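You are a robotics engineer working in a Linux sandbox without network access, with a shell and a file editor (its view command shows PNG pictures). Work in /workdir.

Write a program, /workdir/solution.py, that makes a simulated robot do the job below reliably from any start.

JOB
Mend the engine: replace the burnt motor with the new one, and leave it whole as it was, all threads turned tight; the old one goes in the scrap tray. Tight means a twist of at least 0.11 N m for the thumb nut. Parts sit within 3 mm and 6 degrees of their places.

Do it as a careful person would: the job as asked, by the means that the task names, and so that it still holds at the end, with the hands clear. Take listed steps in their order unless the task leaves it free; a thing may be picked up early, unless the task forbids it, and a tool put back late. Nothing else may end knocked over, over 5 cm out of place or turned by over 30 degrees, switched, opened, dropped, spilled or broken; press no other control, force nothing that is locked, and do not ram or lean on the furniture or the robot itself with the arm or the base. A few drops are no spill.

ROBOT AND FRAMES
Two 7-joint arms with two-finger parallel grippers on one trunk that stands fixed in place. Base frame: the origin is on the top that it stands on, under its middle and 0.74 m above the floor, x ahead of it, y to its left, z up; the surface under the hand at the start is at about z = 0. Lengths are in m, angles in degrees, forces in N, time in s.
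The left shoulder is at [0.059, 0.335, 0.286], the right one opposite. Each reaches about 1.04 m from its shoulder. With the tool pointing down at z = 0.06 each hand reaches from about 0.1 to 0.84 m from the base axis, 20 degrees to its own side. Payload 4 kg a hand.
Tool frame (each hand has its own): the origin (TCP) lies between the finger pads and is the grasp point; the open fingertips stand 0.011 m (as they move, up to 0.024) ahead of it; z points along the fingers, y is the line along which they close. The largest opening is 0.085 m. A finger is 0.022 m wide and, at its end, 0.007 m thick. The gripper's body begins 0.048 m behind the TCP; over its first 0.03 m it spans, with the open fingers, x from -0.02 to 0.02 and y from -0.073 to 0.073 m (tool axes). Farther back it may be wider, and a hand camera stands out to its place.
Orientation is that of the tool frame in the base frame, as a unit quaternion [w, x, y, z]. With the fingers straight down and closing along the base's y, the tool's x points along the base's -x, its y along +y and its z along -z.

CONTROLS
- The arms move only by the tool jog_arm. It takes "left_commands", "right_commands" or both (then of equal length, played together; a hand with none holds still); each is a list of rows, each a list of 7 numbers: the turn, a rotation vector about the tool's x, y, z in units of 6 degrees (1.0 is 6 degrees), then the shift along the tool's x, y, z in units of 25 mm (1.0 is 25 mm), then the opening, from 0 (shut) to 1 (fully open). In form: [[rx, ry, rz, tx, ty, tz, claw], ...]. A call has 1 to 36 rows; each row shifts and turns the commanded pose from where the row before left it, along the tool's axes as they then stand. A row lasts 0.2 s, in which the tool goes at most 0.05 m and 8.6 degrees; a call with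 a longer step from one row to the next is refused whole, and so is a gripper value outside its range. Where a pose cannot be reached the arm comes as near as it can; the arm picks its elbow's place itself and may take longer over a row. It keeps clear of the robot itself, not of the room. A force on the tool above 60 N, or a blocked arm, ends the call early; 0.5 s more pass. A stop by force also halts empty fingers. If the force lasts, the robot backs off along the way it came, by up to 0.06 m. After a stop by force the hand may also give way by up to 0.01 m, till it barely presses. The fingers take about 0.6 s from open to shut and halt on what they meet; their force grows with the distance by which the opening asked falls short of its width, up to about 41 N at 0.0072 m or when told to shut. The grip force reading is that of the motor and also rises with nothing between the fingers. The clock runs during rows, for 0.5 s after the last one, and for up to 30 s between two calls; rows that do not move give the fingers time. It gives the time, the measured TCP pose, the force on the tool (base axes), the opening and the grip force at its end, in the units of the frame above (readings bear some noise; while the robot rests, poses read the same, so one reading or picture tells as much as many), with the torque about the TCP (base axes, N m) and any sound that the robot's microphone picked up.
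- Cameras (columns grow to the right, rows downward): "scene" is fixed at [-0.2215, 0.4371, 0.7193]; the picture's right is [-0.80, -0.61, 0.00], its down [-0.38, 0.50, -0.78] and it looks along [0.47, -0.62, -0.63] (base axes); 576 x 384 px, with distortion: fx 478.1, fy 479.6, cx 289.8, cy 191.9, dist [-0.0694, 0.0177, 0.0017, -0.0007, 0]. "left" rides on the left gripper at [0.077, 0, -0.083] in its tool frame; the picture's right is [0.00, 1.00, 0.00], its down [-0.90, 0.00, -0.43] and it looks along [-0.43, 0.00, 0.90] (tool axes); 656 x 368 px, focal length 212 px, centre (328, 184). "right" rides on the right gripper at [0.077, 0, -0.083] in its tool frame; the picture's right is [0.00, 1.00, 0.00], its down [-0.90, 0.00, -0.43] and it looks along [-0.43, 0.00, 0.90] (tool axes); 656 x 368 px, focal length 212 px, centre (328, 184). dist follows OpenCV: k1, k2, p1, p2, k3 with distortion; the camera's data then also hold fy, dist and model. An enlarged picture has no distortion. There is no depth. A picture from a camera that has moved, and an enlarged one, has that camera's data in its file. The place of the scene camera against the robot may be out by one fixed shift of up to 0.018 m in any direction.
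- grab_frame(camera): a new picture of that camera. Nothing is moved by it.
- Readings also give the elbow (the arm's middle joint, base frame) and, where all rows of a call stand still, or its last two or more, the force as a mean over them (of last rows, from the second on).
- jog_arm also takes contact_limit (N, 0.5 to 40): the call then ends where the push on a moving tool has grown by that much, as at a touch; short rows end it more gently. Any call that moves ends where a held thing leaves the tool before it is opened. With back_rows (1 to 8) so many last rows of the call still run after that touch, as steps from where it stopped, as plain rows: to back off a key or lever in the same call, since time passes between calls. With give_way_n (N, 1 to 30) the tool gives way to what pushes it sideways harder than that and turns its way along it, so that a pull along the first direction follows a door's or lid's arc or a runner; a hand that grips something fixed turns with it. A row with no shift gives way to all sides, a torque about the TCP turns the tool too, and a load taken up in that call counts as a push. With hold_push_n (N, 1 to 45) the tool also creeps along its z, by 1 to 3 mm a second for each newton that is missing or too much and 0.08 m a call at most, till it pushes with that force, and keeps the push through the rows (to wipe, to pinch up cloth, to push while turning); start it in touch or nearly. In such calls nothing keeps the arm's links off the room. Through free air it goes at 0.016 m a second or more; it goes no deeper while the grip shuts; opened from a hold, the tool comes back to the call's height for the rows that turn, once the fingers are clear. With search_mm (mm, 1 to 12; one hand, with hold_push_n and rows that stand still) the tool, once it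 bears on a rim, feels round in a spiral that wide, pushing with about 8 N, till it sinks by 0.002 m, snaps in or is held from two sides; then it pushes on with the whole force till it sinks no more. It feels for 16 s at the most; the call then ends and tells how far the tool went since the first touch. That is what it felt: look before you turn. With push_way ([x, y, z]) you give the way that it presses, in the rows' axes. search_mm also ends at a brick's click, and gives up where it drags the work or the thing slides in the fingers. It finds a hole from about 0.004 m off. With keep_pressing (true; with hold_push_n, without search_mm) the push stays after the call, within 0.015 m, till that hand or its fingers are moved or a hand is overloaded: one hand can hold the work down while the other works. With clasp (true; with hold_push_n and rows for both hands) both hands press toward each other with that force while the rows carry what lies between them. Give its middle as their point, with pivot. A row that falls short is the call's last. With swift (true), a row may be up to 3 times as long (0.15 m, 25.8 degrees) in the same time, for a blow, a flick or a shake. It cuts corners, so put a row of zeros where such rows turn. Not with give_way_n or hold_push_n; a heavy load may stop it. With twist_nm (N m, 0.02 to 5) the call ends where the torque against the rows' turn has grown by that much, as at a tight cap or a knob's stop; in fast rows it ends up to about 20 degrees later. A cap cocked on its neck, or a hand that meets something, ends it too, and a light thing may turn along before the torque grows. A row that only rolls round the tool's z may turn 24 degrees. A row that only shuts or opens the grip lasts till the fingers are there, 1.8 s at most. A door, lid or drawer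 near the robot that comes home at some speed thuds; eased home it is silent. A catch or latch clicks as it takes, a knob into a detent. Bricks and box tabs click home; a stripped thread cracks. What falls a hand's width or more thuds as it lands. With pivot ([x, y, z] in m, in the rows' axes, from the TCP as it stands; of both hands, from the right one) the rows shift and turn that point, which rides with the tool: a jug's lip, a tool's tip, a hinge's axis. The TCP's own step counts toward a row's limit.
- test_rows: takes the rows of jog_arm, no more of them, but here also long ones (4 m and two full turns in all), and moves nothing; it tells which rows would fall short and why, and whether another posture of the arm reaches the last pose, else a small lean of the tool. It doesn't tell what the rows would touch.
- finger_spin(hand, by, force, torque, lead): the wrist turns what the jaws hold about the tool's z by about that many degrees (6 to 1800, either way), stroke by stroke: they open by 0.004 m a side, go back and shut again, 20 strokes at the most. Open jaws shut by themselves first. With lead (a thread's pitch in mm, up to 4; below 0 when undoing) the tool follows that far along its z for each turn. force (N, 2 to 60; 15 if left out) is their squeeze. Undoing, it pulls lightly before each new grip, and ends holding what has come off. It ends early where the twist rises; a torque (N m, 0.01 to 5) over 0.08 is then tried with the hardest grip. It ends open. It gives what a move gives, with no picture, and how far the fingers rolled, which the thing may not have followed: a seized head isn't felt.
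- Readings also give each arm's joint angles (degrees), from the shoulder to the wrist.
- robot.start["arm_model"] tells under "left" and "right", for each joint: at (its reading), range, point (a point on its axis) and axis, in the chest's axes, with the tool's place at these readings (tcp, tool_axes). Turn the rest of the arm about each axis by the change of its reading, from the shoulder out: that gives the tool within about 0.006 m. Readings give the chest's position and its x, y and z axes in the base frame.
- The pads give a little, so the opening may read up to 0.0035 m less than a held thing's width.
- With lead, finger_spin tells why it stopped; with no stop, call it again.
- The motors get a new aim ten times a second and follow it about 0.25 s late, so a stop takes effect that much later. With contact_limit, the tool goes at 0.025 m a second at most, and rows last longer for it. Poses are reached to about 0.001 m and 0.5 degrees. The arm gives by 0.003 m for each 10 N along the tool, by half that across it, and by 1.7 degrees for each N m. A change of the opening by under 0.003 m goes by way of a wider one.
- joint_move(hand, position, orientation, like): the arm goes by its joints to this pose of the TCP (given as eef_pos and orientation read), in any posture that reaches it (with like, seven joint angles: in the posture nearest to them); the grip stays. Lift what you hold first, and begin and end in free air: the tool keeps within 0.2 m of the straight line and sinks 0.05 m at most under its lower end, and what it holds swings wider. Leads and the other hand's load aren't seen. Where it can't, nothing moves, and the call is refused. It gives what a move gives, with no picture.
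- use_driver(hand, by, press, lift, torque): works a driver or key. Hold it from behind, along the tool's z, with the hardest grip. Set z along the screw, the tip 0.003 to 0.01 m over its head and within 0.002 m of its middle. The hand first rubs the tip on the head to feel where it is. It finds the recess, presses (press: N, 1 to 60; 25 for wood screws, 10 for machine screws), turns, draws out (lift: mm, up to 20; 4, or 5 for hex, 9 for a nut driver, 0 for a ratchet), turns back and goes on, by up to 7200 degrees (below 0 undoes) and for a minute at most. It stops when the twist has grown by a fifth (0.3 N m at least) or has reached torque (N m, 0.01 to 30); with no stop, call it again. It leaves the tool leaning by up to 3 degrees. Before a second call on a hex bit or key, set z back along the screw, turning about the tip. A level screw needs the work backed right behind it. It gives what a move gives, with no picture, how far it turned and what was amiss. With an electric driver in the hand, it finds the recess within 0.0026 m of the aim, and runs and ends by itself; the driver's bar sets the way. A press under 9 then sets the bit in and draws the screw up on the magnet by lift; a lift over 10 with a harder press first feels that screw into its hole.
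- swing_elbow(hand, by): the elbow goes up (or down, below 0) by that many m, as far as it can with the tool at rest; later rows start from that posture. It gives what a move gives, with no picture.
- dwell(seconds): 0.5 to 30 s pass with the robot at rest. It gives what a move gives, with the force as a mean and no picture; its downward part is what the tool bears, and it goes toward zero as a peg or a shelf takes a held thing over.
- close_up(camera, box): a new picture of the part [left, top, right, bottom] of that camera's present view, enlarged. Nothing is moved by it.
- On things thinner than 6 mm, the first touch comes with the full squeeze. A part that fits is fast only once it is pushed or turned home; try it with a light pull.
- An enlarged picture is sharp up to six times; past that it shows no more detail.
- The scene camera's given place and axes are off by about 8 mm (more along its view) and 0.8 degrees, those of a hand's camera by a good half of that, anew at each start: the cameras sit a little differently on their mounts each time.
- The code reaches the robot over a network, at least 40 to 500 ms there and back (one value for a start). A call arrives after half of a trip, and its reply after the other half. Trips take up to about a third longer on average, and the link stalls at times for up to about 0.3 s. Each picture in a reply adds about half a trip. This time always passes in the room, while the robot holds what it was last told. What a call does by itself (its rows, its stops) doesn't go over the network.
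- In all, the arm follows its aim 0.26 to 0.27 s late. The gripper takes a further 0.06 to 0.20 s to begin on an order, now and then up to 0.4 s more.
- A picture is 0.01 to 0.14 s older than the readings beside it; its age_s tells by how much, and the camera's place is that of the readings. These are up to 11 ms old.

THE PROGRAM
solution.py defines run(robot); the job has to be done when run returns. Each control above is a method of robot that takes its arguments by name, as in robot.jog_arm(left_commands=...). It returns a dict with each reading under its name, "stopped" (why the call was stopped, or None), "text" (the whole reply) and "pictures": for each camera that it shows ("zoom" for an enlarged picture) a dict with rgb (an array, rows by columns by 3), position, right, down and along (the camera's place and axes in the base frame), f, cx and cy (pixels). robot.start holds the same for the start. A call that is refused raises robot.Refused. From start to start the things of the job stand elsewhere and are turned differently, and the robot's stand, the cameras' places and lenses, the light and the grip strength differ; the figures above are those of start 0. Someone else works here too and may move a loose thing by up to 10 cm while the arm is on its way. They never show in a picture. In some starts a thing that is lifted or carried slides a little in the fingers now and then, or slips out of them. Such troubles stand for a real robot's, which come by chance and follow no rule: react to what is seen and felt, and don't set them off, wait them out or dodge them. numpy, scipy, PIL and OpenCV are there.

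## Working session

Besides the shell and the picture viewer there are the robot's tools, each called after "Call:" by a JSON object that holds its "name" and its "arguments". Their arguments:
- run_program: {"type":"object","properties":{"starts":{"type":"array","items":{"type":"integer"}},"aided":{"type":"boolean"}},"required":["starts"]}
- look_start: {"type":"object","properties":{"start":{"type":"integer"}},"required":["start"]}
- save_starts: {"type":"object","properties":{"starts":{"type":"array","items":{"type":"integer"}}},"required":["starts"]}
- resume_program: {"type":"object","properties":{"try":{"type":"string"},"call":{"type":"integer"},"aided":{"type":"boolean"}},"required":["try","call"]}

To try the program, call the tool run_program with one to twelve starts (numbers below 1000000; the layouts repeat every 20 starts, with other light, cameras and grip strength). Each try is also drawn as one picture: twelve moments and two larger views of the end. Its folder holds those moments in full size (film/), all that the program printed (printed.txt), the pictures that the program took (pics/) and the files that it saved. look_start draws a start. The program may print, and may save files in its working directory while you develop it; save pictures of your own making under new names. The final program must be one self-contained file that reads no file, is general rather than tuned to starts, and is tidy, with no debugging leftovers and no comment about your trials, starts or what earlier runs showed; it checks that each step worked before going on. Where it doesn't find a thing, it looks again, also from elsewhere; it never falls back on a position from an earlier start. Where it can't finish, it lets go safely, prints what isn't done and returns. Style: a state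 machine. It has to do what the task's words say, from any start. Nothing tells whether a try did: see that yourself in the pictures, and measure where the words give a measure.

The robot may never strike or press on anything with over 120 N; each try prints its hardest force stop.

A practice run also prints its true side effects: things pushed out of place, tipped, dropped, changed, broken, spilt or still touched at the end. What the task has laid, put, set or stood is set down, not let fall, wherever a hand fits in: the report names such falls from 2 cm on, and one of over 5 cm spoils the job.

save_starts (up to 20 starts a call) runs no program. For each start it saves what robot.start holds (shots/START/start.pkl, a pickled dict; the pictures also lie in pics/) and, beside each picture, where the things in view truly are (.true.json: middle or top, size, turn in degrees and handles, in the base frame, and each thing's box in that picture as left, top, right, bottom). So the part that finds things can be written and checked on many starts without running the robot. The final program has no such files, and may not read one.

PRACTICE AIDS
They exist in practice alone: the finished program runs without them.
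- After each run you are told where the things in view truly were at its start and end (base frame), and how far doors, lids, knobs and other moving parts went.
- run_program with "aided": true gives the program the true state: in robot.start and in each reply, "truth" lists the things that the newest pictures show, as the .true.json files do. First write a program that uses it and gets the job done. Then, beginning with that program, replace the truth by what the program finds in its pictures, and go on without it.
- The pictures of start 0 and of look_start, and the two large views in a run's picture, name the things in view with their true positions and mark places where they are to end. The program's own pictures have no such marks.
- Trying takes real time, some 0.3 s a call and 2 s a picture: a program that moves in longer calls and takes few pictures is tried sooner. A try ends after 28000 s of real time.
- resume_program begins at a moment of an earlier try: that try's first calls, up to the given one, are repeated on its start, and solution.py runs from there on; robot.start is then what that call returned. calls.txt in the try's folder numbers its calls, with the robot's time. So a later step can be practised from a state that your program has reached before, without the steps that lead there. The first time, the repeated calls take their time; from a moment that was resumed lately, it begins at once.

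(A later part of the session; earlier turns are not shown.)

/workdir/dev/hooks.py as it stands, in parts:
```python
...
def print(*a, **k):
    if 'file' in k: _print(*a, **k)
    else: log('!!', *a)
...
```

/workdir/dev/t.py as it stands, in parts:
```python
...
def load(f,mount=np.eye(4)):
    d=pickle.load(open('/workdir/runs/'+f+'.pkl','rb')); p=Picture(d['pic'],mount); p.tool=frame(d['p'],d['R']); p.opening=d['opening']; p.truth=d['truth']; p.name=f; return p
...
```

View /workdir/runs/014_start1/film.png

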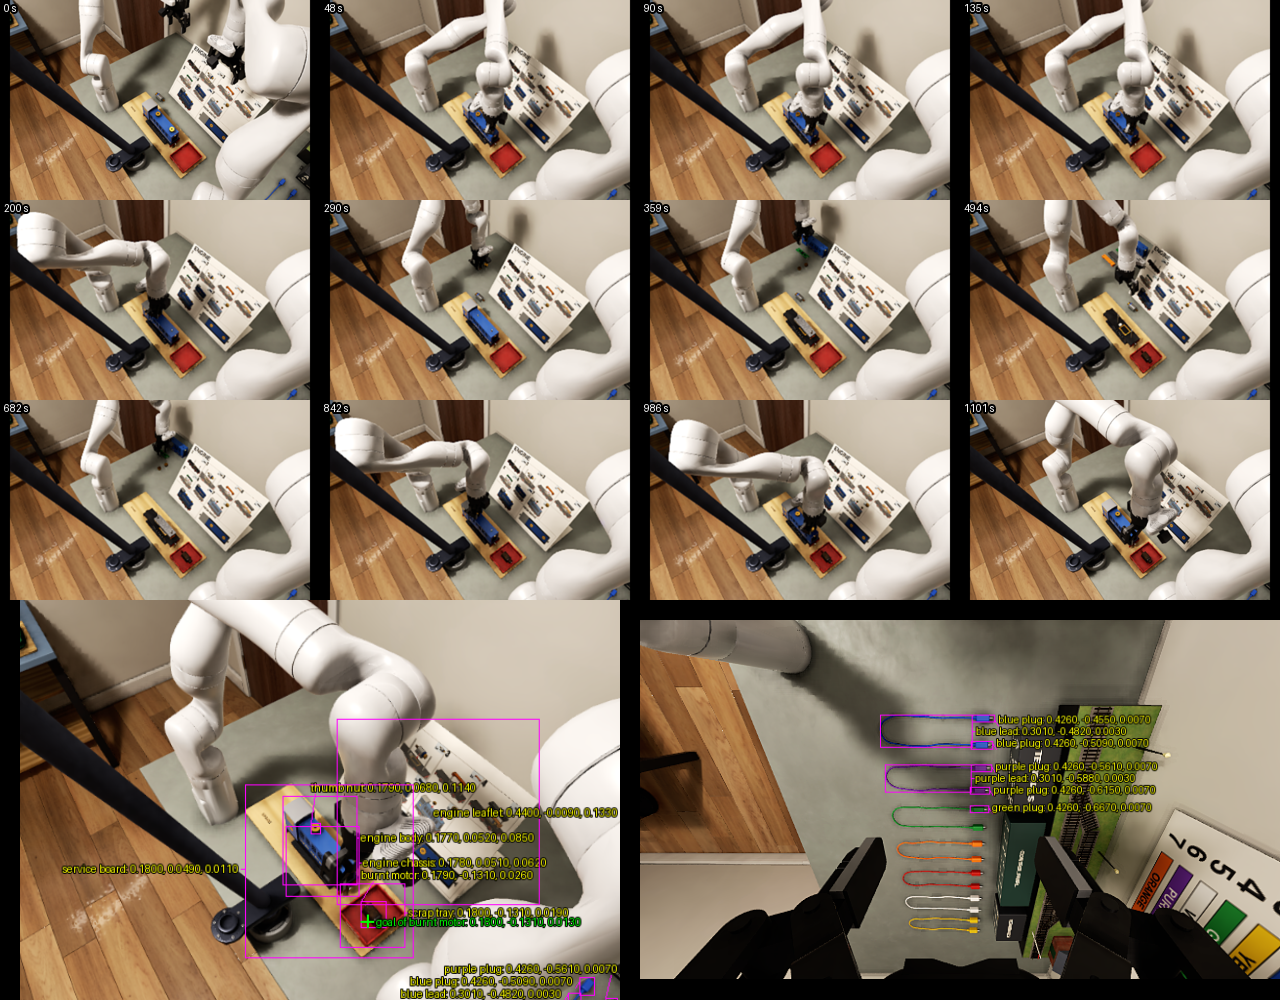

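```bash
cd /workdir && grep -h test_rows runs/014_start13/log.txt | cut -c1-330 | awk 'NR<=3 || NR%60==0' ; echo; grep -c test_rows runs/014*/log.txt; grep -n -B12 -m1 "circuit board: there is no way" runs/014_start13/log.txt | cut -c1-250; grep -n -A14 -m1 "^FIND new" runs/014_start13/log.txt | cut -c1-250
```

```text
    test_rows left hand would fall short: row 8, 9 (row 8: joint 1 at its end (1 is at the shoulder); short by 0.076 m and 0.0 degrees; another posture of the arm reaches the last pose)
    test_rows left hand would fall short: row 8, 9 (row 8: joint 1 at its end (1 is at the shoulder); short by 0.076 m and 0.0 degrees; another posture of the arm reaches the last pose)
    test_rows left hand would fall short: row 8, 9 (row 8: joint 1 at its end (1 is at the shoulder); short by 0.075 m and 0.0 degrees; another posture of the arm reaches the last pose)
    test_rows left hand would fall short: row 9, 10, 11 (row 9: joint 1 at its end (1 is at the shoulder); short by 0.049 m and 14.0 degrees; another posture of the arm reaches the last pose)
    test_rows left hand would fall short: row 6, 7, 8, 9, 10 (row 6: joint 1 at its end (1 is at the shoulder); short by 0.058 m and 5.0 degrees; another posture of the arm reaches the last pose)
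    test_rows left hand would fall short: row 7, 8, 9 (row 7: joint 1 at its end (1 is at the shoulder); short by 0.082 m and 3.0 degrees; another posture of the arm reaches the last pose)
    test_rows left hand would fall short: row 10, 11 (row 10: joint 1, 7 at its end (1 is at the shoulder); short by 0.027 m and 8.0 degrees; another posture of the arm reaches the last pose)
    test_rows left hand would fall short: row 8, 9, 10, 11, 12 (row 8: joint 1 at its end (1 is at the shoulder); short by 0.03 m and 8.0 degrees; another posture of the arm reaches the last pose)

runs/014_start1/log.txt:0
runs/014_start13/log.txt:343
runs/014_start17/log.txt:932
runs/014_start4/log.txt:1
runs/014_start6/log.txt:0
runs/014_start8/log.txt:4
472-    test_rows left hand would fall short: row 6, 7, 8, 9, 10 (row 6: joint 1 at its end (1 is at the shoulder); short by 0.057 m and 4.0 degrees; another posture of the arm reaches the last pose)
473-    test_rows left hand would fall short: row 6, 7, 8, 9, 10 (row 6: joint 1 at its end (1 is at the shoulder); short by 0.057 m and 4.0 degrees; another posture of the arm reaches the last pose)
474-    test_rows left hand would fall short: row 6, 7, 8, 9, 10 (row 6: joint 1 at its end (1 is at the shoulder); short by 0.058 m and 5.0 degrees; another posture of the arm reaches the last pose)
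475-    test_rows left hand would fall short: row 6, 7, 8, 9, 10 (row 6: joint 1 at its end (1 is at the shoulder); short by 0.073 m and 6.0 degrees; another posture of the arm reaches the last pose)
476-    test_rows left hand would fall short: row 6, 7, 8, 9, 10 (row 6: joint 1 at its end (1 is at the shoulder); short by 0.073 m and 6.0 degrees; another posture of the arm reaches the last pose)
477-    test_rows left hand would fall short: row 6, 7, 8, 9, 10 (row 6: joint 1 at its end (1 is at the shoulder); short by 0.074 m and 6.0 degrees; another posture of the arm reaches the last pose)
478-    test_rows left hand would fall short: row 6, 7, 8, 9, 10 (row 6: joint 1 at its end (1 is at the shoulder); short by 0.075 m and 6.0 degrees; another posture of the arm reaches the last pose)
479-    test_rows left hand would fall short: row 6, 7, 8, 9, 10 (row 6: joint 1 at its end (1 is at the shoulder); short by 0.075 m and 6.0 degrees; another posture of the arm reaches the last pose)
480-    test_rows left hand would fall short: row 6, 7, 8, 9, 10 (row 6: joint 1 at its end (1 is at the shoulder); short by 0.076 m and 6.0 degrees; another posture of the arm reaches the last pose)
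481-    test_rows left hand would fall short: row 6, 7, 8, 9, 10 (row 6: joint 1 at its end (1 is at the shoulder); short by 0.07 m and 6.0 degrees; another posture of the arm reaches the last pose)
482-    test_rows left hand would fall short: row 6, 7, 8, 9, 10 (row 6: joint 1 at its end (1 is at the shoulder); short by 0.071 m and 6.0 degrees; another posture of the arm reaches the last pose)
483-    test_rows left hand would fall short: row 6, 7, 8, 9, 10 (row 6: joint 1 at its end (1 is at the shoulder); short by 0.072 m and 6.0 degrees; another posture of the arm reaches the last pose)
484:!! PICK, circuit board: there is no way to take hold of it
574:FIND new motor #553 t 504.5
575-    #554 508.1 l 11r w85  at [227.7 200.3 242. ] [-89.6  -0.2  -0. ] f[-0.4, -0.1, -0.8] tz-0.02 o85.2 q7 52.8 
576-  FIT sightings new motor pics [555] n 94080 marks [0.57, 0.55, 0.51, 0.36] [271.3  89.8  29.3] yaw 156.1 tilt 0.0 | ERR [ 3.3 -0.2 10.3] true yaw 155.0 tilt 17 cpu 2.1
577-    #556 512.3 l 5r w85  at [218.4  90.7 137.7] [-89.7   0.3   0.2] f[0.3, -0.2, 0.5] tz0.01 o85.2 q7 29.8 
578-    #558 513.5 l 1r w85 {'contact_limit': 7} at [219.3  90.9 143.4] [-89.6   0.   -0. ] f[0.1, 0.8, -0.2] tz0.04 o85.2 q7 30.3 
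579-    #559 519.1 l 24r w85  at [219.6  90.4 138. ] [89.8 -0.2  0. ] f[0.2, -0.1, 0.4] tz0.0 o85.2 q7 -134.1 
580-  FIT inspect new motor pics [557, 560] n 14016 marks [0.58, 0.56, 0.52, 0.52] [268.6  89.   21.2] yaw 153.4 tilt 11.7 | ERR [ 0.6 -1.   2.2] true yaw 155.0 tilt 17 cpu 1.7
581-MEASURE new motor #560 t 519.1
582-    #561 522.0 l 1r w85 {'contact_limit': 7} at [219.9  90.4 143.1] [89.8 -0.2  0. ] f[0.8, 0.4, 0.1] tz0.0 o85.2 q7 -134.7 
583-    #562 523.3 l 3r w85  at [229.9  17.8 193. ] [-269.5    0.6    0. ] f[-0.1, -0.6, -0.1] tz0.03 o85.2 q7 -142.4 
584-    #564 529.3 l 25r w85  at [228.9  20.8 191.9] [-89.8  -0.2   0.1] f[0.9, -0.6, -0.9] tz0.01 o85.2 q7 26.7 
585-  FIT confirm chassis pics [563, 565] n 76 marks [0.81, 0.81, 0.81] [178.   49.6  62.6] yaw -88.1 tilt 0.1 | ERR [-1.  -0.4  0.6] true yaw -88.0 tilt 0 cpu 0.5
586-PICK new motor #565 t 529.3
587-!! PICK, new motor: there is no way to take hold of it
588-RECOVER new motor #565 t 529.3
```

```bash
cd /workdir && grep -h "HELD" runs/014_start{4,8}/log.txt | cut -c1-200; grep -h -B7 -A3 "slipped\|held thing left" runs/014_start8/log.txt | grep -v FIT | cut -c1-260
```

```text
  HELD front nut stayed True ready True | was [468.3 277.9  43.8] yaw -89.7 tilt 0.3 | ERR [ 0.3 -0.1 -0.2] true yaw -69.0 tilt 0 | now  ERR [ 0.3 -0.1 -0.2] tr
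  HELD rear nut stayed True ready True | was [418.1 277.9  43.8] yaw -89.8 tilt 0.3 | ERR [ 0.1 -0.1 -0.2] true yaw -73.0 tilt 0 | now  ERR [ 0.   0.4 -0.2] tr
  HELD body stayed False ready True | was [612.7 372.7  74.4] yaw -89.4 tilt 0.3 | ERR [ 0.7 -1.3  0.4] true yaw -89.0 tilt 4 | now  ERR [ 0.2 -0.2 -0.2] tr
  HELD body stayed True ready True | was [613.9 374.2  78.4] yaw -90.1 tilt 0.1 | ERR [-0.1  0.2  0.4] true yaw -90.0 tilt 0 | now  ERR [-0.2 -0.   0.4] tr
  HELD circuit board stayed True ready True | was [520.3 375.5  41. ] yaw -90.0 tilt 0.2 | ERR [ 0.3 -0.5  0. ] true yaw -90.0 tilt 1 | now  ERR [0.  0.  0.1] true 
  HELD ballast block stayed True ready True | was [459.9 379.4  42.8] yaw -89.5 tilt 0.1 | ERR [-0.1  0.4  0.8] true yaw -90.0 tilt 0 | now  ERR [-0.2 -0.1  0.8] tr
  HELD clamp stayed True ready True | was [409.3 379.2  42.8] yaw -89.7 tilt 0.1 | ERR [-0.7  1.2 -0.2] true yaw -90.0 tilt 1 | now  ERR [-0.6  0.3 -0.2] tr
  HELD burnt motor stayed True ready True | was [ 179.7 -230.    62.7] yaw -89.9 tilt 0.7 | ERR [-0.3 -1.   0.7] true yaw -90.0 tilt 0 | now  ERR [-0.4 -0.6  0.6] tr
  HELD new motor stayed False ready False | was [327.8 397.2  47. ] yaw -179.7 tilt 0.1 | ERR [-0.2  0.2 -0. ] true yaw -180.0 tilt 5 | now  ERR [-0.2 -1.8 -4. ] tr
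  HELD new motor stayed False ready False | was [330.1 397.5  49. ] yaw -0.0 tilt 0.1 | ERR [ 0.1  1.5 -3. ] true yaw 0.0 tilt 5 | now  ERR [ 0.4  0.6 -1.8] tr
  HELD new motor stayed True ready False | was [329.2 397.6  47.6] yaw 0.5 tilt 0.4 | ERR [ 0.2  1.6 -2.4] true yaw 0.0 tilt 2 | now  ERR [ 0.1  1.9 -2.6] tr
  HELD new motor stayed True ready True | was [180.9 -80.8 139.8] yaw -89.6 tilt 0.2 | ERR [-0.1  0.2 -0.2] true yaw -90.0 tilt 0 | now  ERR [ 0.  -0.1 -0.2] tr
  HELD clamp stayed True ready True | was [181.  -80.4 136. ] yaw -89.7 tilt 0.3 | ERR [-0.  -0.4 -0. ] true yaw -90.0 tilt 1 | now  ERR [-0.2 -0.8 -0. ] tr
  HELD ballast block stayed True ready True | was [179.8 -82.3 135. ] yaw -89.5 tilt 0.6 | ERR [0.8 0.7 0. ] true yaw -90.0 tilt 1 | now  ERR [ 0.6 -0.1 -0. ] tr
  HELD circuit board stayed True ready True | was [181.4 -81.8 137.2] yaw -89.8 tilt 0.3 | ERR [-0.6  0.2 -0.8] true yaw -90.0 tilt 1 | now  ERR [-0.6  0.  -0.8] tr
  HELD body stayed True ready True | was [180.1 -50.8 172.2] yaw -89.7 tilt 0.2 | ERR [ 0.1 -0.8  0.2] true yaw -89.0 tilt 0 | now  ERR [ 0.2 -0.6  0.2] tr
  HELD rear nut stayed True ready True | was [178.5 -35.3 135.9] yaw 98.3 tilt 0.3 | ERR [-0.5 -0.3 -0.1] true yaw 114.0 tilt 0 | now  ERR [-0.4 -0.6 -0.1] tr
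  HELD front nut stayed True ready True | was [ 179.9 -130.2  136.3] yaw 94.6 tilt 0.1 | ERR [-0.1 -0.2  0.3] true yaw 115.0 tilt 0 | now  ERR [ 0.1 -1.   0.3] tr
  HELD front nut stayed False ready True | was [468.3 279.1  42.3] yaw -89.5 tilt 0.2 | ERR [ 0.3 -0.9  0.3] true yaw -53.0 tilt 1 | now  ERR [0.3 1.2 0.3] true 
  HELD front nut stayed True ready True | was [469.5 278.1  43.4] yaw -89.8 tilt 0.1 | ERR [ 0.5  1.1 -0.6] true yaw -53.0 tilt 1 | now  ERR [ 0.5  1.2 -0.6] tr
  HELD rear nut stayed True ready True | was [419.6 277.8  42.5] yaw -90.2 tilt 0.2 | ERR [-0.4 -0.2 -0.5] true yaw -67.0 tilt 0 | now  ERR [-0.4  1.  -0.5] tr
  HELD body stayed True ready True | was [614.2 373.7  76.7] yaw -89.8 tilt 0.2 | ERR [0.2 0.7 0.7] true yaw -90.0 tilt 1 | now  ERR [0.3 0.4 1. ] true 
  HELD circuit board stayed True ready True | was [519.4 378.6  40.9] yaw -89.8 tilt 0.3 | ERR [ 0.4  0.6 -0.1] true yaw -90.0 tilt 0 | now  ERR [ 0.4  1.  -0.1] tr
  HELD clamp stayed True ready True | was [409.4 378.9  42.6] yaw -90.2 tilt 0.0 | ERR [ 0.4 -0.1  0.6] true yaw -91.0 tilt 1 | now  ERR [0.2 0.3 0.6] true 
  HELD burnt motor stayed True ready True | was [ 180.  -229.7   62.8] yaw -90.1 tilt 0.8 | ERR [-0.   1.3 -0.2] true yaw -90.0 tilt 1 | now  ERR [-0.1  1.4 -0.2] tr
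  HELD new motor stayed False ready False | was [328.9 398.7  48.3] yaw 0.3 tilt 94.9 | ERR [-0.1 -0.3  0.3] true yaw 0.0 tilt 94 | now  ERR [ 0.   0.7 -2.6] tr
  HELD new motor stayed True ready False | was [328.3 398.2  47.4] yaw 0.3 tilt 97.7 | ERR [-0.7  0.2 -3.6] true yaw 0.0 tilt 94 | now  ERR [-0.3  0.1 -3. ] tr
  HELD new motor stayed True ready False | was [329.6 398.7  49.1] yaw 0.0 tilt 0.0 | ERR [ 0.6 -0.3 -1.9] true yaw 0.0 tilt 0 | now  ERR [ 0.7  0.6 -2.9] tr
  HELD new motor stayed True ready True | was [181.4 -79.1 141.8] yaw -89.8 tilt 0.4 | ERR [ 0.4 -0.1 -1.2] true yaw -90.0 tilt 0 | now  ERR [ 0.3  0.7 -1.2] tr
  HELD clamp stayed True ready True | was [180.7 -79.7 136.9] yaw -89.8 tilt 0.5 | ERR [-0.3  0.3 -0.1] true yaw -90.0 tilt 0 | now  ERR [-0.2  0.8 -0.1] tr
LAY_ASIDE body #121 t 288.8
    #123 293.8 l 20r w0  at [611.8 373.   93.8] [-89.8  -0.1   0.1] f[0.1, -0.3, -2.1] tz-0.02 o41.9 q7 116.4 
    #124 294.6 l 1r w0  at [614.3 371.1  94.8] [-89.8  -0.    0.2] f[0.6, -0.3, -1.3] tz-0.02 o41.9 q7 115.9 
  HELD body stayed True ready True | was [614.2 373.7  76.7] yaw -89.8 tilt 0.2 | ERR [0.2 0.7 0.7] true yaw -90.0 tilt 1 | now  ERR [0.3 0.4 1. ] true 
    #126 296.4 l 6r w0 {'contact_limit': 5} at [615.3 371.8  86.9] [-89.7   0.1  -0.1] f[-0.5, 0.5, 5.3] tz-0.02 o0.2 q7 116.0 stopped in row 4 (left hand): the force on the tool changed by as much as was asked; the commanded pose now lies on the row's line, a
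!! LAY_ASIDE, body: it has slipped out of the fingers
RECOVER body #126 t 296.4
    #127 297.2 l 1r w0  at [615.  371.7  86.9] [-89.7   0.1  -0.1] f[1.5, 0.4, 1.7] tz-0.04 o0.2 q7 116.0 
    #128 298.2 l 10r w0 {'contact_limit': 7} at [614.4 371.6  88.1] [-89.7   0.2   0. ] f[-0.2, 0.7, 0.4] tz-0.01 o0.2 q7 115.8 stopped in row 3 (left hand): the held thing left the tool; 
FIND body #128 t 298.2
    #129 300.0 l 5r w85  at [564.8 373.9 242.1] [-89.7  -0.1  -0.2] f[0.3, 0.2, -0.5] tz-0.01 o84.9 q7 112.3 
--
    #154 352.2 l 10r w50 {'contact_limit': 6} at [180.5 -79.3  98. ] [-89.8   0.2   0.2] f[-0.6, 0.2, -0.2] tz-0.01 o49.6 q7 47.4 
    #155 353.0 l 1r w50  at [180.9 -80.3 100.2] [-89.8   0.2   0.2] f[0.2, 1.2, 0.9] tz-0.03 o49.6 q7 47.2 
    #156 354.7 l 1r w0  at [180.8 -79.9  99.9] [-89.5  -0.2  -0.1] f[-1.2, -0.4, -0.4] tz-0.03 o34.3 q7 47.0 
    #157 357.6 l 11r w0 {'contact_limit': 7} at [180.7 -79.6 155. ] [-89.5  -0.2  -0.1] f[-0.5, -0.9, -3.1] tz-0.03 o34.3 q7 42.6 
  HOLD 0.034 True [ 0.1  0.  25.6] [ 0.  0. -0.]
LAY_ASIDE ballast block #157 t 357.6
    #159 359.9 l 17r w0  at [240.1 118.7 155.4] [-89.7   0.   -0. ] f[-0.6, 0.2, 0.3] tz0.0 o0.0 q7 59.1 stopped in row 8 (left hand): the held thing left the tool; 
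!! LAY_ASIDE, ballast block: the hand did not get there (stopped in row 8 (left hand): the held thing left the tool; the commanded pose is now the measured one)
RECOVER ballast block #159 t 359.9
    #160 360.7 l 1r w0  at [240.  117.8 155.5] [-89.7  -0.1  -0.1] f[0.3, 0.2, -0.8] tz0.02 o0.0 q7 59.1 
    #161 363.1 l 9r w0 {'contact_limit': 7} at [239.7 117.7 200. ] [-89.7  -0.1  -0.1] f[0.6, -0.5, 0.2] tz-0.01 o0.0 q7 47.9 
--
    #215 467.3 l 4r w0 {'contact_limit': 7} at [ 89.3 116.   51.3] [-26.6   9.9  -2.6] f[-0.6, -0.2, -1.1] tz-0.01 o64.2 q7 -32.5 
  HOLD 0.064 False [-1.  -2.6 26.6] [-90.  15.  -0.]
LAY_ASIDE new motor #215 t 467.3
    test_rows left hand would fall short: row 1, 2, 3 (row 1: joint 4 at its end (1 is at the shoulder); short by 0.006 m and 0.0 degrees; another posture of the arm reaches the last pose)
    test_rows left hand would fall short: row 2, 3 (row 2: joint 4 at its end (1 is at the shoulder); short by 0.024 m and 4.0 degrees; another posture of the arm reaches the last pose)
    test_rows left hand would fall short: row 2, 3, 4, 5, 6, 7, 8, 9, 10 (row 2: joint 4 at its end (1 is at the shoulder); short by 0.05 m and 15.0 degrees; another posture of the arm reaches the last pose)
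    test_rows left hand would fall short: row 2 (row 2: joint 4 at its end (1 is at the shoulder); short by 0.058 m and 5.0 degrees; another posture of the arm reaches the last pose)
    #221 471.4 l 13r w0  at [328.6 378.3  62. ] [-89.4  14.5   0.2] f[-0.4, 1.0, -0.1] tz0.01 o0.0 q7 73.7 stopped in row 13 (left hand): the held thing left the tool;  heard: thud
!! LAY_ASIDE, new motor: it has slipped out of the fingers
RECOVER new motor #221 t 471.4
    #222 472.2 l 1r w0  at [328.5 378.2  62. ] [-89.3  14.5   0.2] f[0.9, -0.1, -0.2] tz-0.04 o0.0 q7 73.7 
    #223 475.8 l 15r w0 {'contact_limit': 7} at [328.6 359.2 133.5] [-89.4  14.5   0.2] f[0.0, -0.2, -0.3] tz0.0 o0.0 q7 70.6 
```

```bash
cd /workdir && head -c 600 runs/014_start13/calls.txt; ls runs/014_start13 | head -20 | tr '\n' ' '; ls shots | head -3; python3 - <<'E'
import pickle,glob
s=pickle.load(open(sorted(glob.glob('/workdir/shots/*/start.pkl'))[0],'rb'))
for k,v in s['arm_model']['left'].items():
    if isinstance(v,list) and isinstance(v[0],dict):
        for j in v: print(j)
    else: print(k,v)
E
grep -n "^PICK circ" -B14 -m1 runs/014_start13/log.txt | cut -c1-170; sed -n 484,500p runs/014_start13/log.txt | cut -c1-170; sed -n 586,620p runs/014_start13/log.txt | cut -c1-220
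```

```text
1 0.1 s grab_frame
2 3.5 s jog_arm
3 6.5 s jog_arm
4 6.8 s close_up
5 10.0 s jog_arm
6 10.2 s close_up
7 13.8 s jog_arm
8 13.9 s close_up
9 17.3 s jog_arm
10 17.4 s close_up
11 21.0 s jog_arm
12 21.2 s close_up
13 24.5 s jog_arm
14 24.6 s close_up
15 29.6 s jog_arm
16 29.7 s close_up
17 35.5 s jog_arm
18 36.4 s jog_arm
19 36.6 s close_up
20 39.3 s jog_arm
21 40.3 s jog_arm
22 41.5 s jog_arm
23 46.8 s jog_arm
24 48.1 s jog_arm
25 53.5 s jog_arm
26 54.8 s jog_arm
27 60.0 s jog_arm
28 61.2 s jog_arm
29 66.5 s jog_arm
30 67.5 s jog_arm
31 68.6 s jog_arm
32 73.8 s jog_arm
33 74.9 s jog_arm
34 80.2 calls.txt film film.png fits.pkl log.txt p10.pkl p110.pkl p116.pkl p12.pkl p120.pkl p128.pkl p134.pkl p14.pkl p16.pkl p19.pkl p4.pkl p482.pkl p484.pkl p486.pkl p489.pkl 0
1
10
at [-15.72, 22.38, -39.39, 85.37, 14.34, 77.35, 155.32]
range [[-175.0, 175.0], [-126.0, 126.0], [-175.0, 175.0], [2.0, 145.0], [-175.0, 175.0], [-117.0, 117.0], [-175.0, 175.0]]
point [[0.06, 0.33, -0.1283], [0.0585, 0.3352, 0.0], [0.1339, 0.363, 0.1946], [0.2088, 0.379, 0.3906], [0.3913, 0.2883, 0.3466], [0.4852, 0.245, 0.3234], [0.4851, 0.2448, 0.156]]
axis [[0.0, 0.0, -1.0], [-0.271, 0.9626, 0.0], [0.3665, 0.1032, 0.9247], [0.3554, 0.9029, -0.2417], [0.8866, -0.4075, -0.2187], [0.4176, 0.9086, 0.0], [0.0002, -0.0001, -1.0]]
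slides [False, False, False, False, False, False, False]
tcp [0.4851, 0.2448, 0.0139]
tool_axes [[-1.0, 0.0001, -0.0002], [0.0001, 1.0, -0.0001], [0.0002, -0.0001, -1.0]]
126-    #124 295.7 l 17r w0 {'contact_limit': 7} at [177.9  49.2 188. ] [-88.3   0.   -0.2] f[0.6, -0.1, -2.1] tz0.04 o42.1 q7 27.6 
127-  HOLD 0.042 True [-30.5   0.   59.5] [ 0.  0. -0.]
128-LAY_ASIDE body #124 t 295.7
129-    #126 302.7 l 24r w0  at [609.5 475.   94.5] [-89.7   0.2   0. ] f[0.0, -0.3, -2.3] tz-0.03 o42.1 q7 72.8 
130-    #127 304.3 l 1r w0  at [613.4 471.   93.8] [-89.7  -0.1   0.1] f[0.0, 0.0, -0.9] tz0.0 o42.1 q7 72.8 
131-  FIT check_hold body pics [128] n 1 marks [0.7] [613.1 473.9  76.3] yaw -90.0 tilt 0.0 | ERR [ 0.1 -1.1  0.3] true yaw -90.0 tilt 0 cpu 0.1
132-  FIT check_hold body pics [128] n 1431 marks [0.8, 0.8, 0.8] [612.7 474.2  75.9] yaw -89.9 tilt 0.2 | ERR [-0.3 -0.8 -0.1] true yaw -90.0 tilt 0 cpu 0.2
133-  HELD body stayed True ready True | was [613.4 473.4  76.3] yaw -89.7 tilt 0.1 | ERR [ 0.4 -1.6  0.3] true yaw -90.0 tilt 0 | now  ERR [-0.3 -0.8 -0.1] tr
134-    #129 306.6 l 6r w0 {'contact_limit': 5} at [612.2 472.4  66. ] [-89.7  -0.1   0.1] f[0.0, 0.9, -2.5] tz0.03 o42.1 q7 71.5 
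135-    #130 308.5 l 10r w0 {'contact_limit': 4} at [613.6 472.   60. ] [-89.7   0.1  -0.1] f[0.2, 0.9, -1.7] tz-0.04 o42.1 q7 71.0 stopped in row 6 (left hand): the forc
136-    #131 309.6 l 1r w58  at [613.8 472.   60.2] [-89.7   0.   -0.2] f[-0.2, 0.3, -0.5] tz0.01 o58.3 q7 71.1 
137-    #132 311.6 l 7r w58 {'contact_limit': 7} at [613.8 472.7  95.2] [-89.7   0.   -0.2] f[-0.1, 0.0, -0.4] tz-0.02 o58.3 q7 72.3 
138-    #133 312.8 l 2r w58  at [611.9 472.6 134.9] [-89.6   0.   -0.2] f[0.7, 0.5, 0.3] tz0.01 o58.3 q7 73.6 
139-  FIT confirm body pics [134] n 328 marks [0.88, 0.88, 0.41] [613.1 475.5  42.3] yaw -89.7 tilt 0.1 | ERR [-0.9 -0.5  0.3] true yaw -90.0 tilt 0 cpu 0.1
140:PICK circuit board #134 t 312.8
!! PICK, circuit board: there is no way to take hold of it
RECOVER circuit board #477 t 312.8
    #478 378.2 l 1r w58  at [612.1 472.3 134.6] [-89.7   0.   -0.2] f[-0.3, 0.3, -0.4] tz0.03 o58.3 q7 73.6 
    #479 380.7 l 9r w58 {'contact_limit': 7} at [614.  471.6 179.6] [-89.7   0.   -0.2] f[-0.4, 0.2, 0.7] tz0.02 o58.3 q7 75.9 
FIND circuit board #479 t 380.7
    #480 386.1 l 19r w85  at [230.7  19.8 243.9] [-89.5   0.1   0.4] f[0.2, 0.7, -0.7] tz0.01 o85.3 q7 47.4 
    #481 387.7 l 1r w85  at [229.   17.2 239. ] [-89.7  -0.2  -0.1] f[0.1, 0.0, -0.9] tz0.01 o85.3 q7 47.1 
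  FIT sightings circuit board pics [482] n 124589 marks [0.77, 0.77, 0.73, 0.73] [178.6  20.3  92. ] yaw -88.3 tilt 180.0 | ERR [-1.4  1.3  0. ] true yaw -89.0 tilt 0 cpu
    #483 391.5 l 2r w85  at [230.2  21.  201.6] [-89.6   0.1   0.1] f[-0.5, 0.5, 0.2] tz0.04 o85.3 q7 51.2 
    #485 393.1 l 3r w85  at [128.3  20.5 201.4] [-89.6   0.1  -0.1] f[-0.5, -0.4, 0.0] tz-0.02 o85.3 q7 30.5 
  FIT inspect circuit board pics [484, 486] n 11837 marks [0.71, 0.71, 0.71, 0.71] [179.2  19.2  92.5] yaw 91.6 tilt 0.7 | ERR [-0.8  0.2  0.5] true yaw -89.0 tilt 0 cpu 
PICK circuit board #486 t 393.1
    #488 396.2 l 2r w46  at [180.   17.7 157.6] [-88.7  -0.    0.2] f[-0.3, -0.5, 0.5] tz0.0 o46.4 q7 46.8 
  FIT confirm circuit board pics [489] n 328 marks [0.77, 0.77, 0.58] [179.5  19.3  92.3] yaw -88.4 tilt 0.1 | ERR [-0.5  0.3  0.3] true yaw -89.0 tilt 0 cpu 0.2
    #490 399.4 l 10r w46 {'contact_limit': 6} at [179.6  20.2 112.3] [-88.2   0.   -0.3] f[0.3, 0.3, -0.1] tz0.0 o46.4 q7 53.5 
    #491 400.6 l 1r w0  at [179.7  19.9 111.9] [-88.2   0.   -0.3] f[-0.2, 0.6, -0.4] tz-0.03 o30.3 q7 53.6 
    #492 403.2 l 9r w0 {'contact_limit': 7} at [178.9  20.  156.6] [-88.2  -0.1  -0.2] f[-0.3, 0.0, -1.0] tz-0.01 o30.3 q7 46.7 
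PICK new motor #565 t 529.3
!! PICK, new motor: there is no way to take hold of it
RECOVER new motor #565 t 529.3
    #566 533.5 l 1r w85  at [228.7  20.8 191.8] [-89.8  -0.2   0.1] f[0.2, -0.3, -0.2] tz0.01 o85.2 q7 26.6 
    #567 535.9 l 9r w85 {'contact_limit': 7} at [228.7  20.2 237.4] [-89.8  -0.2   0.1] f[-0.4, 0.7, 0.2] tz0.01 o85.2 q7 27.1 
FIND new motor #567 t 535.9
    #568 537.0 l 2r w85  at [218.4  88.8 239.9] [-89.7  -0.4   0.1] f[0.2, 0.4, -0.3] tz0.02 o85.2 q7 33.4 
  FIT sightings new motor pics [569] n 106944 marks [0.55, 0.48, 0.44, 0.29] [270.4  87.   27.1] yaw 151.9 tilt 0.0 | ERR [ 2.4 -3.   8.1] true yaw 155.0 tilt 17 cpu 2.4
    #570 540.9 l 2r w85  at [220.6  87.6 177.4] [-89.8   0.2  -0.2] f[-0.3, 0.1, -0.5] tz0.01 o85.2 q7 31.5 
    #572 544.6 l 13r w85  at [268.1  40.2 136.9] [ 0.7  0.  -0. ] f[-0.8, 0.4, -0.1] tz0.01 o85.2 q7 -47.8 
  FIT inspect new motor pics [571, 573] n 14016 marks [0.57, 0.57, 0.51, 0.49] [269.8  87.6  22.8] yaw 152.3 tilt 6.0 | ERR [ 1.8 -2.4  3.8] true yaw 155.0 tilt 17 cpu 1.6
PICK new motor #573 t 544.6
!! PICK, new motor: there is no way to take hold of it
RECOVER new motor #573 t 544.6
    #574 549.6 l 1r w85  at [268.1  40.3 136.8] [ 0.5  0.  -0.1] f[-0.5, 0.6, 0.1] tz0.0 o85.2 q7 -47.6 
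    #575 552.1 l 9r w85 {'contact_limit': 7} at [269.1  40.7 181.5] [ 0.5 -0.1 -0.1] f[-0.4, -0.1, 0.4] tz0.0 o85.2 q7 -49.4 
FIND new motor #575 t 552.1
    #576 553.2 l 2r w85  at [270.1  37.  240. ] [0.  0.1 0.3] f[-0.1, -0.2, 0.3] tz-0.01 o85.2 q7 -50.5 
  FIT sightings new motor pics [577] n 46080 marks [0.37, 0.35, 0.34, 0.33] [274.   87.6  33.3] yaw 159.8 tilt 90.0 | ERR [ 6.  -2.4 14.3] true yaw 155.0 tilt 17 cpu 1.4
    #578 556.3 l 3r w85  at [272.9  37.5 142. ] [0.5 0.2 0.1] f[-0.1, -0.1, 0.5] tz0.01 o85.2 q7 -46.8 
    #580 557.8 l 3r w85  at [274.2 142.  142.3] [ 0.5 -0.3 -0.5] f[-0.2, 0.1, 0.3] tz0.0 o85.2 q7 -35.3 
    #581 558.7 l 1r w85  at [273.8 138.5 143.6] [ 0.   0.2 -0. ] f[-0.6, 0.5, 0.3] tz0.0 o85.2 q7 -35.7 
  FIT inspect new motor pics [579, 582] n 14016 marks [0.49, 0.31, 0.31, 0.27] [269.1  87.2  23.7] yaw 155.3 tilt 95.0 | ERR [ 1.1 -2.8  4.7] true yaw 155.0 tilt 17 cpu 1.6
PICK new motor #582 t 558.7
!! PICK, new motor: there is no way to take hold of it
RECOVER new motor #582 t 558.7
    #583 563.7 l 1r w85  at [273.8 138.5 143.7] [0.  0.2 0.1] f[-0.3, 0.5, 0.4] tz0.03 o85.2 q7 -35.7 
    #584 566.1 l 9r w85 {'contact_limit': 7} at [273.5 138.8 190.5] [-0.1  0.1 -0. ] f[0.1, 0.8, 0.7] tz0.0 o85.2 q7 -38.8 
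FIND new motor #584 t 566.1
    #585 567.3 l 2r w85  at [269.2 136.7 239.3] [0.5 0.1 0. ] f[-0.5, 0.8, -0.7] tz0.01 o85.2 q7 -42.4 
  FIT sightings new motor pics [586] n 44928 marks [0.45, 0.44, 0.42, 0.34] [277.4  92.8  39.1] yaw 160.1 tilt 0.0 | ERR [ 9.4  2.8 20.1] true yaw 155.0 tilt 17 cpu 1.2
    #587 570.2 l 3r w85  at [276.6 141.1 148.4] [ 0.  -0.2  0.3] f[-0.2, 0.5, 0.2] tz-0.02 o85.2 q7 -34.8 
    #589 571.7 l 3r w85  at [277.3  45.2 148.2] [ 0.5  0.3 -0.1] f[0.5, -1.1, 0.2] tz-0.02 o85.2 q7 -46.4 
  FIT inspect new motor pics [588, 590] n 14016 marks [0.56, 0.47, 0.29, 0.28] [269.4  87.9  24.2] yaw 156.4 tilt 96.6 | ERR [ 1.4 -2.1  5.2] true yaw 155.0 tilt 17 cpu 1.8
PICK new motor #590 t 571.7
```

```bash
cd /workdir && grep -h "new motor" runs/014_start{1,4,6,8,17}/log.txt | grep -v "check_hold\|HELD" | grep "FIT [a-z]\|!!" | cut -c1-175 | sed 's/ cpu.*//; s/new motor //'; grep -h -B6 "did not close" runs/014_start{1,6}/log.txt | grep "#" | cut -c1-150
```

```text
  FIT sightings pics [194] n 38400 marks [0.53, 0.37, 0.28, 0.21] [289.1 201.4  12. ] yaw 95.1 tilt 89.9 | ERR [ 0.1  0.4 -0. ] true yaw 94.0 tilt 90
  FIT inspect pics [196, 198] n 14016 marks [0.54, 0.54, 0.48, 0.47] [288.8 201.2  11.4] yaw 94.4 tilt 95.2 | ERR [-0.2  0.2 -0.6] true yaw 94.0 tilt 90
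  FIT confirm pics [205] n 328 marks [0.49, 0.49, 0.37] [288.7 200.3  11.3] yaw 95.1 tilt 95.3 | ERR [-0.3 -0.7 -0.7] true yaw 94.0 tilt 90
!! PICK, new motor: the fingers did not close on it
  FIT sightings pics [213] n 130752 marks [0.52, 0.52, 0.51, 0.43] [301.9 109.9  12. ] yaw 94.6 tilt 90.0 | ERR [-0.1 -0.1 -0. ] true yaw 96.0 tilt 90
  FIT inspect pics [215, 217] n 14016 marks [0.62, 0.62, 0.62, 0.57] [302.2 110.   11.7] yaw 96.0 tilt 96.7 | ERR [ 0.2  0.  -0.3] true yaw 96.0 tilt 90
  FIT confirm pics [220] n 328 marks [0.59, 0.59, 0.42] [302.  109.8  11.7] yaw 96.0 tilt 96.7 | ERR [ 0.  -0.2 -0.3] true yaw 96.0 tilt 90
  FIT confirm pics [235] n 328 marks [0.54, 0.54, 0.38] [330.9 499.8  12. ] yaw 88.9 tilt 90.0 | ERR [-0.1 -0.2  0. ] true yaw 90.0 tilt 90
  FIT confirm pics [238] n 328 marks [0.66, 0.66, 0.42] [331.  499.2  12.1] yaw 89.8 tilt 89.9 | ERR [ 0.  -0.8  0.1] true yaw 90.0 tilt 90
  FIT confirm pics [253] n 328 marks [0.55, 0.55, 0.54] [329.4 498.2  12.9] yaw -89.7 tilt 0.1 | ERR [-0.6 -0.8 -0.1] true yaw -90.0 tilt 0
  FIT confirm pics [257] n 328 marks [0.69, 0.69, 0.3] [329.7 498.6  12.9] yaw -90.1 tilt 0.1 | ERR [-0.3 -0.4 -0.1] true yaw -90.0 tilt 0
FIT #261 t 578.1
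  FIT confirm pics [272, 274] n 76 marks [0.61, 0.61, 0.24] [179.4  18.4  56.3] yaw -89.9 tilt 1.8 | ERR [ 0.4 -0.6  0.3] true yaw -90.0 tilt 0
  FIT sightings pics [199] n 57984 marks [0.57, 0.54, 0.53, 0.52] [109.  187.9  12. ] yaw -134.9 tilt 90.0 | ERR [ -5.    4.9 -10. ] true yaw -136.0 tilt 0
  FIT inspect pics [201, 203] n 14016 marks [0.62, 0.62, 0.62, 0.54] [113.4 182.4  22.9] yaw -135.3 tilt 4.4 | ERR [-0.6 -0.6  0.9] true yaw -136.0 tilt 0
  FIT confirm pics [210] n 328 marks [0.51, 0.51, 0.32] [114.  182.2  22.7] yaw -135.9 tilt 4.1 | ERR [-0.  -0.8  0.7] true yaw -136.0 tilt 0
  FIT confirm pics [230] n 328 marks [0.65, 0.65, 0.65] [328.8 397.1  13. ] yaw 0.5 tilt 0.1 | ERR [-0.2  0.1  0. ] true yaw 0.0 tilt 0
  FIT confirm pics [233] n 328 marks [0.67, 0.67, 0.67] [328.7 396.9  13. ] yaw 0.5 tilt 0.0 | ERR [-0.3 -0.1  0. ] true yaw 0.0 tilt 0
FIT #236 t 470.0
  FIT confirm pics [246, 248] n 76 marks [0.62, 0.62, 0.27] [180.3 -81.3  56.5] yaw -89.6 tilt 1.7 | ERR [ 0.3 -0.3  0.5] true yaw -89.0 tilt 0
  FIT sightings pics [213] n 63744 marks [0.35, 0.33, 0.21, 0.19] [139.4 150.7  20.7] yaw -73.9 tilt 90.0 | ERR [ 1.4  1.7 -1.3] true yaw -74.0 tilt 0
  FIT inspect pics [215, 218] n 14016 marks [0.56, 0.47, 0.45, 0.45] [137.  148.9  22. ] yaw -73.9 tilt 3.3 | ERR [-1.  -0.1  0. ] true yaw -74.0 tilt 0
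  FIT confirm pics [225] n 328 marks [0.66, 0.66, 0.24] [137.2 149.   21.7] yaw -74.1 tilt 0.3 | ERR [-0.8 -0.  -0.3] true yaw -74.0 tilt 0
!! PICK, new motor: the fingers did not close on it
  FIT sightings pics [233] n 30720 marks [0.4, 0.38, 0.38, 0.34] [205.3 145.   20.7] yaw -75.6 tilt 90.0 | ERR [ 3.3  2.  -1.3] true yaw -72.0 tilt 0
  FIT inspect pics [235, 238] n 14016 marks [0.49, 0.49, 0.43, 0.42] [201.2 142.9  23.5] yaw -71.9 tilt 3.1 | ERR [-0.8 -0.1  1.5] true yaw -72.0 tilt 0
  FIT confirm pics [241] n 328 marks [0.56, 0.56, 0.55] [201.4 143.4  22.3] yaw -72.1 tilt 0.1 | ERR [-0.6  0.4  0.3] true yaw -72.0 tilt 0
  FIT confirm pics [255] n 328 marks [0.62, 0.62, 0.62] [329.  399.3  12.9] yaw -89.5 tilt 0.1 | ERR [ 0.   0.3 -0.1] true yaw -90.0 tilt 0
  FIT confirm pics [258] n 328 marks [0.66, 0.66, 0.26] [328.9 399.2  12.7] yaw -89.5 tilt 0.1 | ERR [-0.1  0.2 -0.3] true yaw -90.0 tilt 0
FIT #261 t 523.2
  FIT confirm pics [271, 273] n 76 marks [0.56, 0.56, 0.19] [179.4 -81.8  58. ] yaw -89.7 tilt 2.3 | ERR [-0.6 -0.8  2. ] true yaw -90.0 tilt 0
  FIT sightings pics [200] n 72192 marks [0.36, 0.35, 0.35, 0.33] [ 92.6 116.4  13. ] yaw 58.2 tilt 0.0 | ERR [ 1.6  0.4 -5. ] true yaw 63.0 tilt 18
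  FIT inspect pics [202, 204] n 14016 marks [0.6, 0.5, 0.32, 0.32] [ 91.  117.3  18.2] yaw 62.9 tilt 16.3 | ERR [0.  1.3 0.2] true yaw 63.0 tilt 18
  FIT confirm pics [211] n 328 marks [0.64, 0.64, 0.44] [ 90.7 117.2  18.2] yaw 62.9 tilt 16.3 | ERR [-0.3  1.2  0.2] true yaw 63.0 tilt 18
!! LAY_ASIDE, new motor: it has slipped out of the fingers
  FIT sightings pics [229] n 192768 marks [0.13, 0.1, 0.08, 0.07] [610.6 282.3  75.2] yaw -1.3 tilt 90.0 | ERR [321.6 -33.7  62.2] true yaw 100.0 tilt 180
  FIT sightings pics [231] n 34176 marks [0.14, 0.13, 0.11, 0.11] [340.3  44.1 129.7] yaw -90.9 tilt 90.0 | ERR [  51.3 -271.9  116.7] true yaw 100.0 tilt 180
  FIT sightings pics [233] n 45312 marks [0.23, 0.22, 0.18, 0.13] [ 347.3 -119.8  135.6] yaw -91.4 tilt 90.0 | ERR [  58.3 -435.8  122.6] true yaw 100.0 tilt 180
  FIT inspect pics [235, 237] n 8064 marks [0.07, 0.07, 0.05, 0.04] [ 335.7 -117.5  122.8] yaw -1.7 tilt 3.7 | ERR [  46.7 -433.5  109.8] true yaw 100.0 tilt 180
  FIT inspect pics [239, 241] n 11520 marks [0.06, 0.05, 0.04, 0.04] [ 354.1 -179.9  138. ] yaw -5.7 tilt 92.8 | ERR [  65.1 -495.9  125. ] true yaw 100.0 tilt 180 c
!! FIND, new motor: the is not to be seen
  FIT sightings pics [247] n 22656 marks [0.13, 0.1, 0.09, 0.08] [342.7 132.6 133.2] yaw 65.7 tilt 179.9 | ERR [  53.7 -183.4  120.2] true yaw 100.0 tilt 180
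  FIT sightings pics [249] n 141504 marks [0.13, 0.13, 0.12, 0.09] [613.9 418.5  75.4] yaw 175.8 tilt 90.1 | ERR [324.9 102.5  62.4] true yaw 100.0 tilt 180
  FIT sightings pics [251] n 40320 marks [0.13, 0.11, 0.1, 0.08] [336.3 101.  125.3] yaw -92.3 tilt 179.9 | ERR [  47.3 -215.   112.3] true yaw 100.0 tilt 180
  FIT sightings pics [253] n 49536 marks [0.2, 0.15, 0.14, 0.13] [ 338.1 -124.4  129.9] yaw 92.1 tilt 90.0 | ERR [  49.1 -440.4  116.9] true yaw 100.0 tilt 180
  FIT inspect pics [255, 257] n 12864 marks [0.07, 0.07, 0.05, 0.05] [ 349.8 -115.1  139.1] yaw -68.9 tilt 89.2 | ERR [  60.8 -431.1  126.1] true yaw 100.0 tilt 180 
!! FIND, new motor: the is not to be seen
  FIT sightings pics [261] n 18624 marks [0.42, 0.26, 0.21, 0.2] [289.  316.3  13. ] yaw 100.2 tilt 180.0 | ERR [ 0.   0.3 -0. ] true yaw 100.0 tilt 180
  FIT inspect pics [263, 265] n 14016 marks [0.57, 0.57, 0.31, 0.26] [289.3 316.   12.2] yaw 100.4 tilt 178.8 | ERR [ 0.3 -0.  -0.8] true yaw 100.0 tilt 180
  FIT confirm pics [272] n 328 marks [0.48, 0.48, 0.42] [289.1 315.9  12.5] yaw 101.3 tilt 179.5 | ERR [ 0.1 -0.1 -0.5] true yaw 100.0 tilt 180
  FIT confirm pics [287] n 328 marks [0.53, 0.53, 0.53] [328.5 398.4  11.9] yaw 1.2 tilt 90.4 | ERR [ 0.5  0.4 -0.1] true yaw 0.0 tilt 90
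  FIT confirm pics [290] n 328 marks [0.68, 0.68, 0.66] [328.9 400.1  12. ] yaw 0.6 tilt 90.3 | ERR [ 0.9  2.1 -0. ] true yaw 0.0 tilt 90
  FIT confirm pics [303] n 328 marks [0.69, 0.69, 0.69] [328.1 397.7  12.9] yaw 0.8 tilt 0.1 | ERR [ 0.1  0.7 -0.1] true yaw 0.0 tilt 0
  FIT confirm pics [306] n 328 marks [0.66, 0.66, 0.29] [328.  397.9  12.9] yaw 0.6 tilt 0.1 | ERR [-0.   0.9 -0.1] true yaw 0.0 tilt 0
FIT #310 t 635.7
  FIT confirm pics [318, 320] n 76 marks [0.61, 0.61, 0.25] [180.6 -79.2  56.6] yaw -89.9 tilt 1.7 | ERR [ 0.6 -0.2  0.6] true yaw -90.0 tilt 0
  FIT sightings pics [1152] n 61440 marks [0.18, 0.16, 0.13, 0.1] [314.  190.   90.5] yaw 16.0 tilt 90.0 | ERR [244.  168.   78.5] true yaw 81.0 tilt 90
  FIT inspect pics [1154, 1156] n 14016 marks [0.08, 0.07, 0.06, 0.06] [325.7 185.  112.2] yaw -76.7 tilt 11.4 | ERR [255.7 163.  100.2] true yaw 81.0 tilt 90
  FIT inspect pics [1158, 1160] n 14016 marks [0.05, 0.05, 0.05, 0.04] [329.7 157.5 113.6] yaw 101.5 tilt 8.6 | ERR [259.7 135.5 101.6] true yaw 81.0 tilt 90
  FIT sightings pics [1162] n 63552 marks [0.43, 0.34, 0.32, 0.26] [71.1 21.4 12. ] yaw 83.6 tilt 90.0 | ERR [ 1.1 -0.6 -0. ] true yaw 81.0 tilt 90
  FIT inspect pics [1164, 1166] n 14016 marks [0.48, 0.48, 0.37, 0.35] [69.3 21.6 11.5] yaw 80.8 tilt 92.9 | ERR [-0.7 -0.4 -0.5] true yaw 81.0 tilt 90
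  FIT confirm pics [1173] n 328 marks [0.47, 0.47, 0.32] [69.  22.  11.8] yaw 80.4 tilt 90.4 | ERR [-1.   0.  -0.2] true yaw 81.0 tilt 90
  FIT confirm pics [1187] n 328 marks [0.65, 0.65, 0.65] [329.6 498.5  11.9] yaw 0.2 tilt 90.4 | ERR [ 0.6  0.5 -0.1] true yaw 1.0 tilt 90
  FIT confirm pics [1190] n 328 marks [0.62, 0.61, 0.61] [329.6 497.9  11.9] yaw 1.3 tilt 90.4 | ERR [ 0.6 -0.1 -0.1] true yaw 1.0 tilt 90
  FIT confirm pics [1203] n 328 marks [0.69, 0.68, 0.68] [331.2 498.   12.9] yaw 90.6 tilt 0.1 | ERR [ 0.2 -0.  -0.1] true yaw 91.0 tilt 0
  FIT confirm pics [1206] n 328 marks [0.62, 0.62, 0.3] [331.4 497.6  12.9] yaw 91.0 tilt 0.1 | ERR [ 0.4 -0.4 -0.1] true yaw 91.0 tilt 0
FIT #1211 t 689.0
  FIT confirm pics [1222, 1224] n 76 marks [0.62, 0.62, 0.22] [181.1  19.4  56.2] yaw -90.0 tilt 1.7 | ERR [ 0.1 -0.6  0.2] true yaw -90.0 tilt 0
    #204 471.1 l 13r w80  at [291.3 205.3 108.8] [ 4.4 -0.9  0.2] f[-0.3, 0.4, -0.1] tz0.0 o80.4 q7 -22.8 
    #206 476.4 l 18r w80 {'contact_limit': 6} at [291.9 198.3  23. ] [ 5.2 -1.  -0.2] f[0.3, 0.5, -0.5] tz-0.01 o80.4 q7 -18.1 
    #207 477.5 l 1r w80  at [290.4 200.6  23. ] [ 5.3 -1.1  0.5] f[0.7, 0.1, -0.1] tz-0.02 o80.4 q7 -17.5 
    #208 479.3 l 1r w0  at [290.5 200.3  23.8] [ 5.2 -1.2  0.5] f[0.1, 0.6, 3.0] tz-0.01 o0.1 q7 -17.6 
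    #209 481.0 l 1r w80  at [290.3 200.8  22.9] [ 5.  -1.1  0.4] f[0.1, -0.4, -0.3] tz-0.03 o80.0 q7 -17.5 
PICK new motor #222 t 464.6
    #224 467.8 l 7r w40  at [141.6 132.  124.2] [-74.    8.9   2.9] f[-0.5, 0.4, 0.4] tz-0.02 o39.8 q7 -6.9 
    #226 472.6 l 17r w40 {'contact_limit': 6} at [138.  145.4  40.5] [-74.    9.5   2.9] f[-0.1, 0.1, 0.6] tz0.0 o39.8 q7 -19.9 
    #227 473.9 l 1r w0  at [137.8 145.2  40.7] [-73.9   9.7   2.6] f[1.0, -0.6, 0.4] tz0.0 o0.1 q7 -20.6 
    #228 475.2 l 1r w40  at [137.8 145.2  40.6] [-73.9   9.7   2.6] f[-0.4, -0.2, 0.6] tz0.01 o40.0 q7 -20.6 
```

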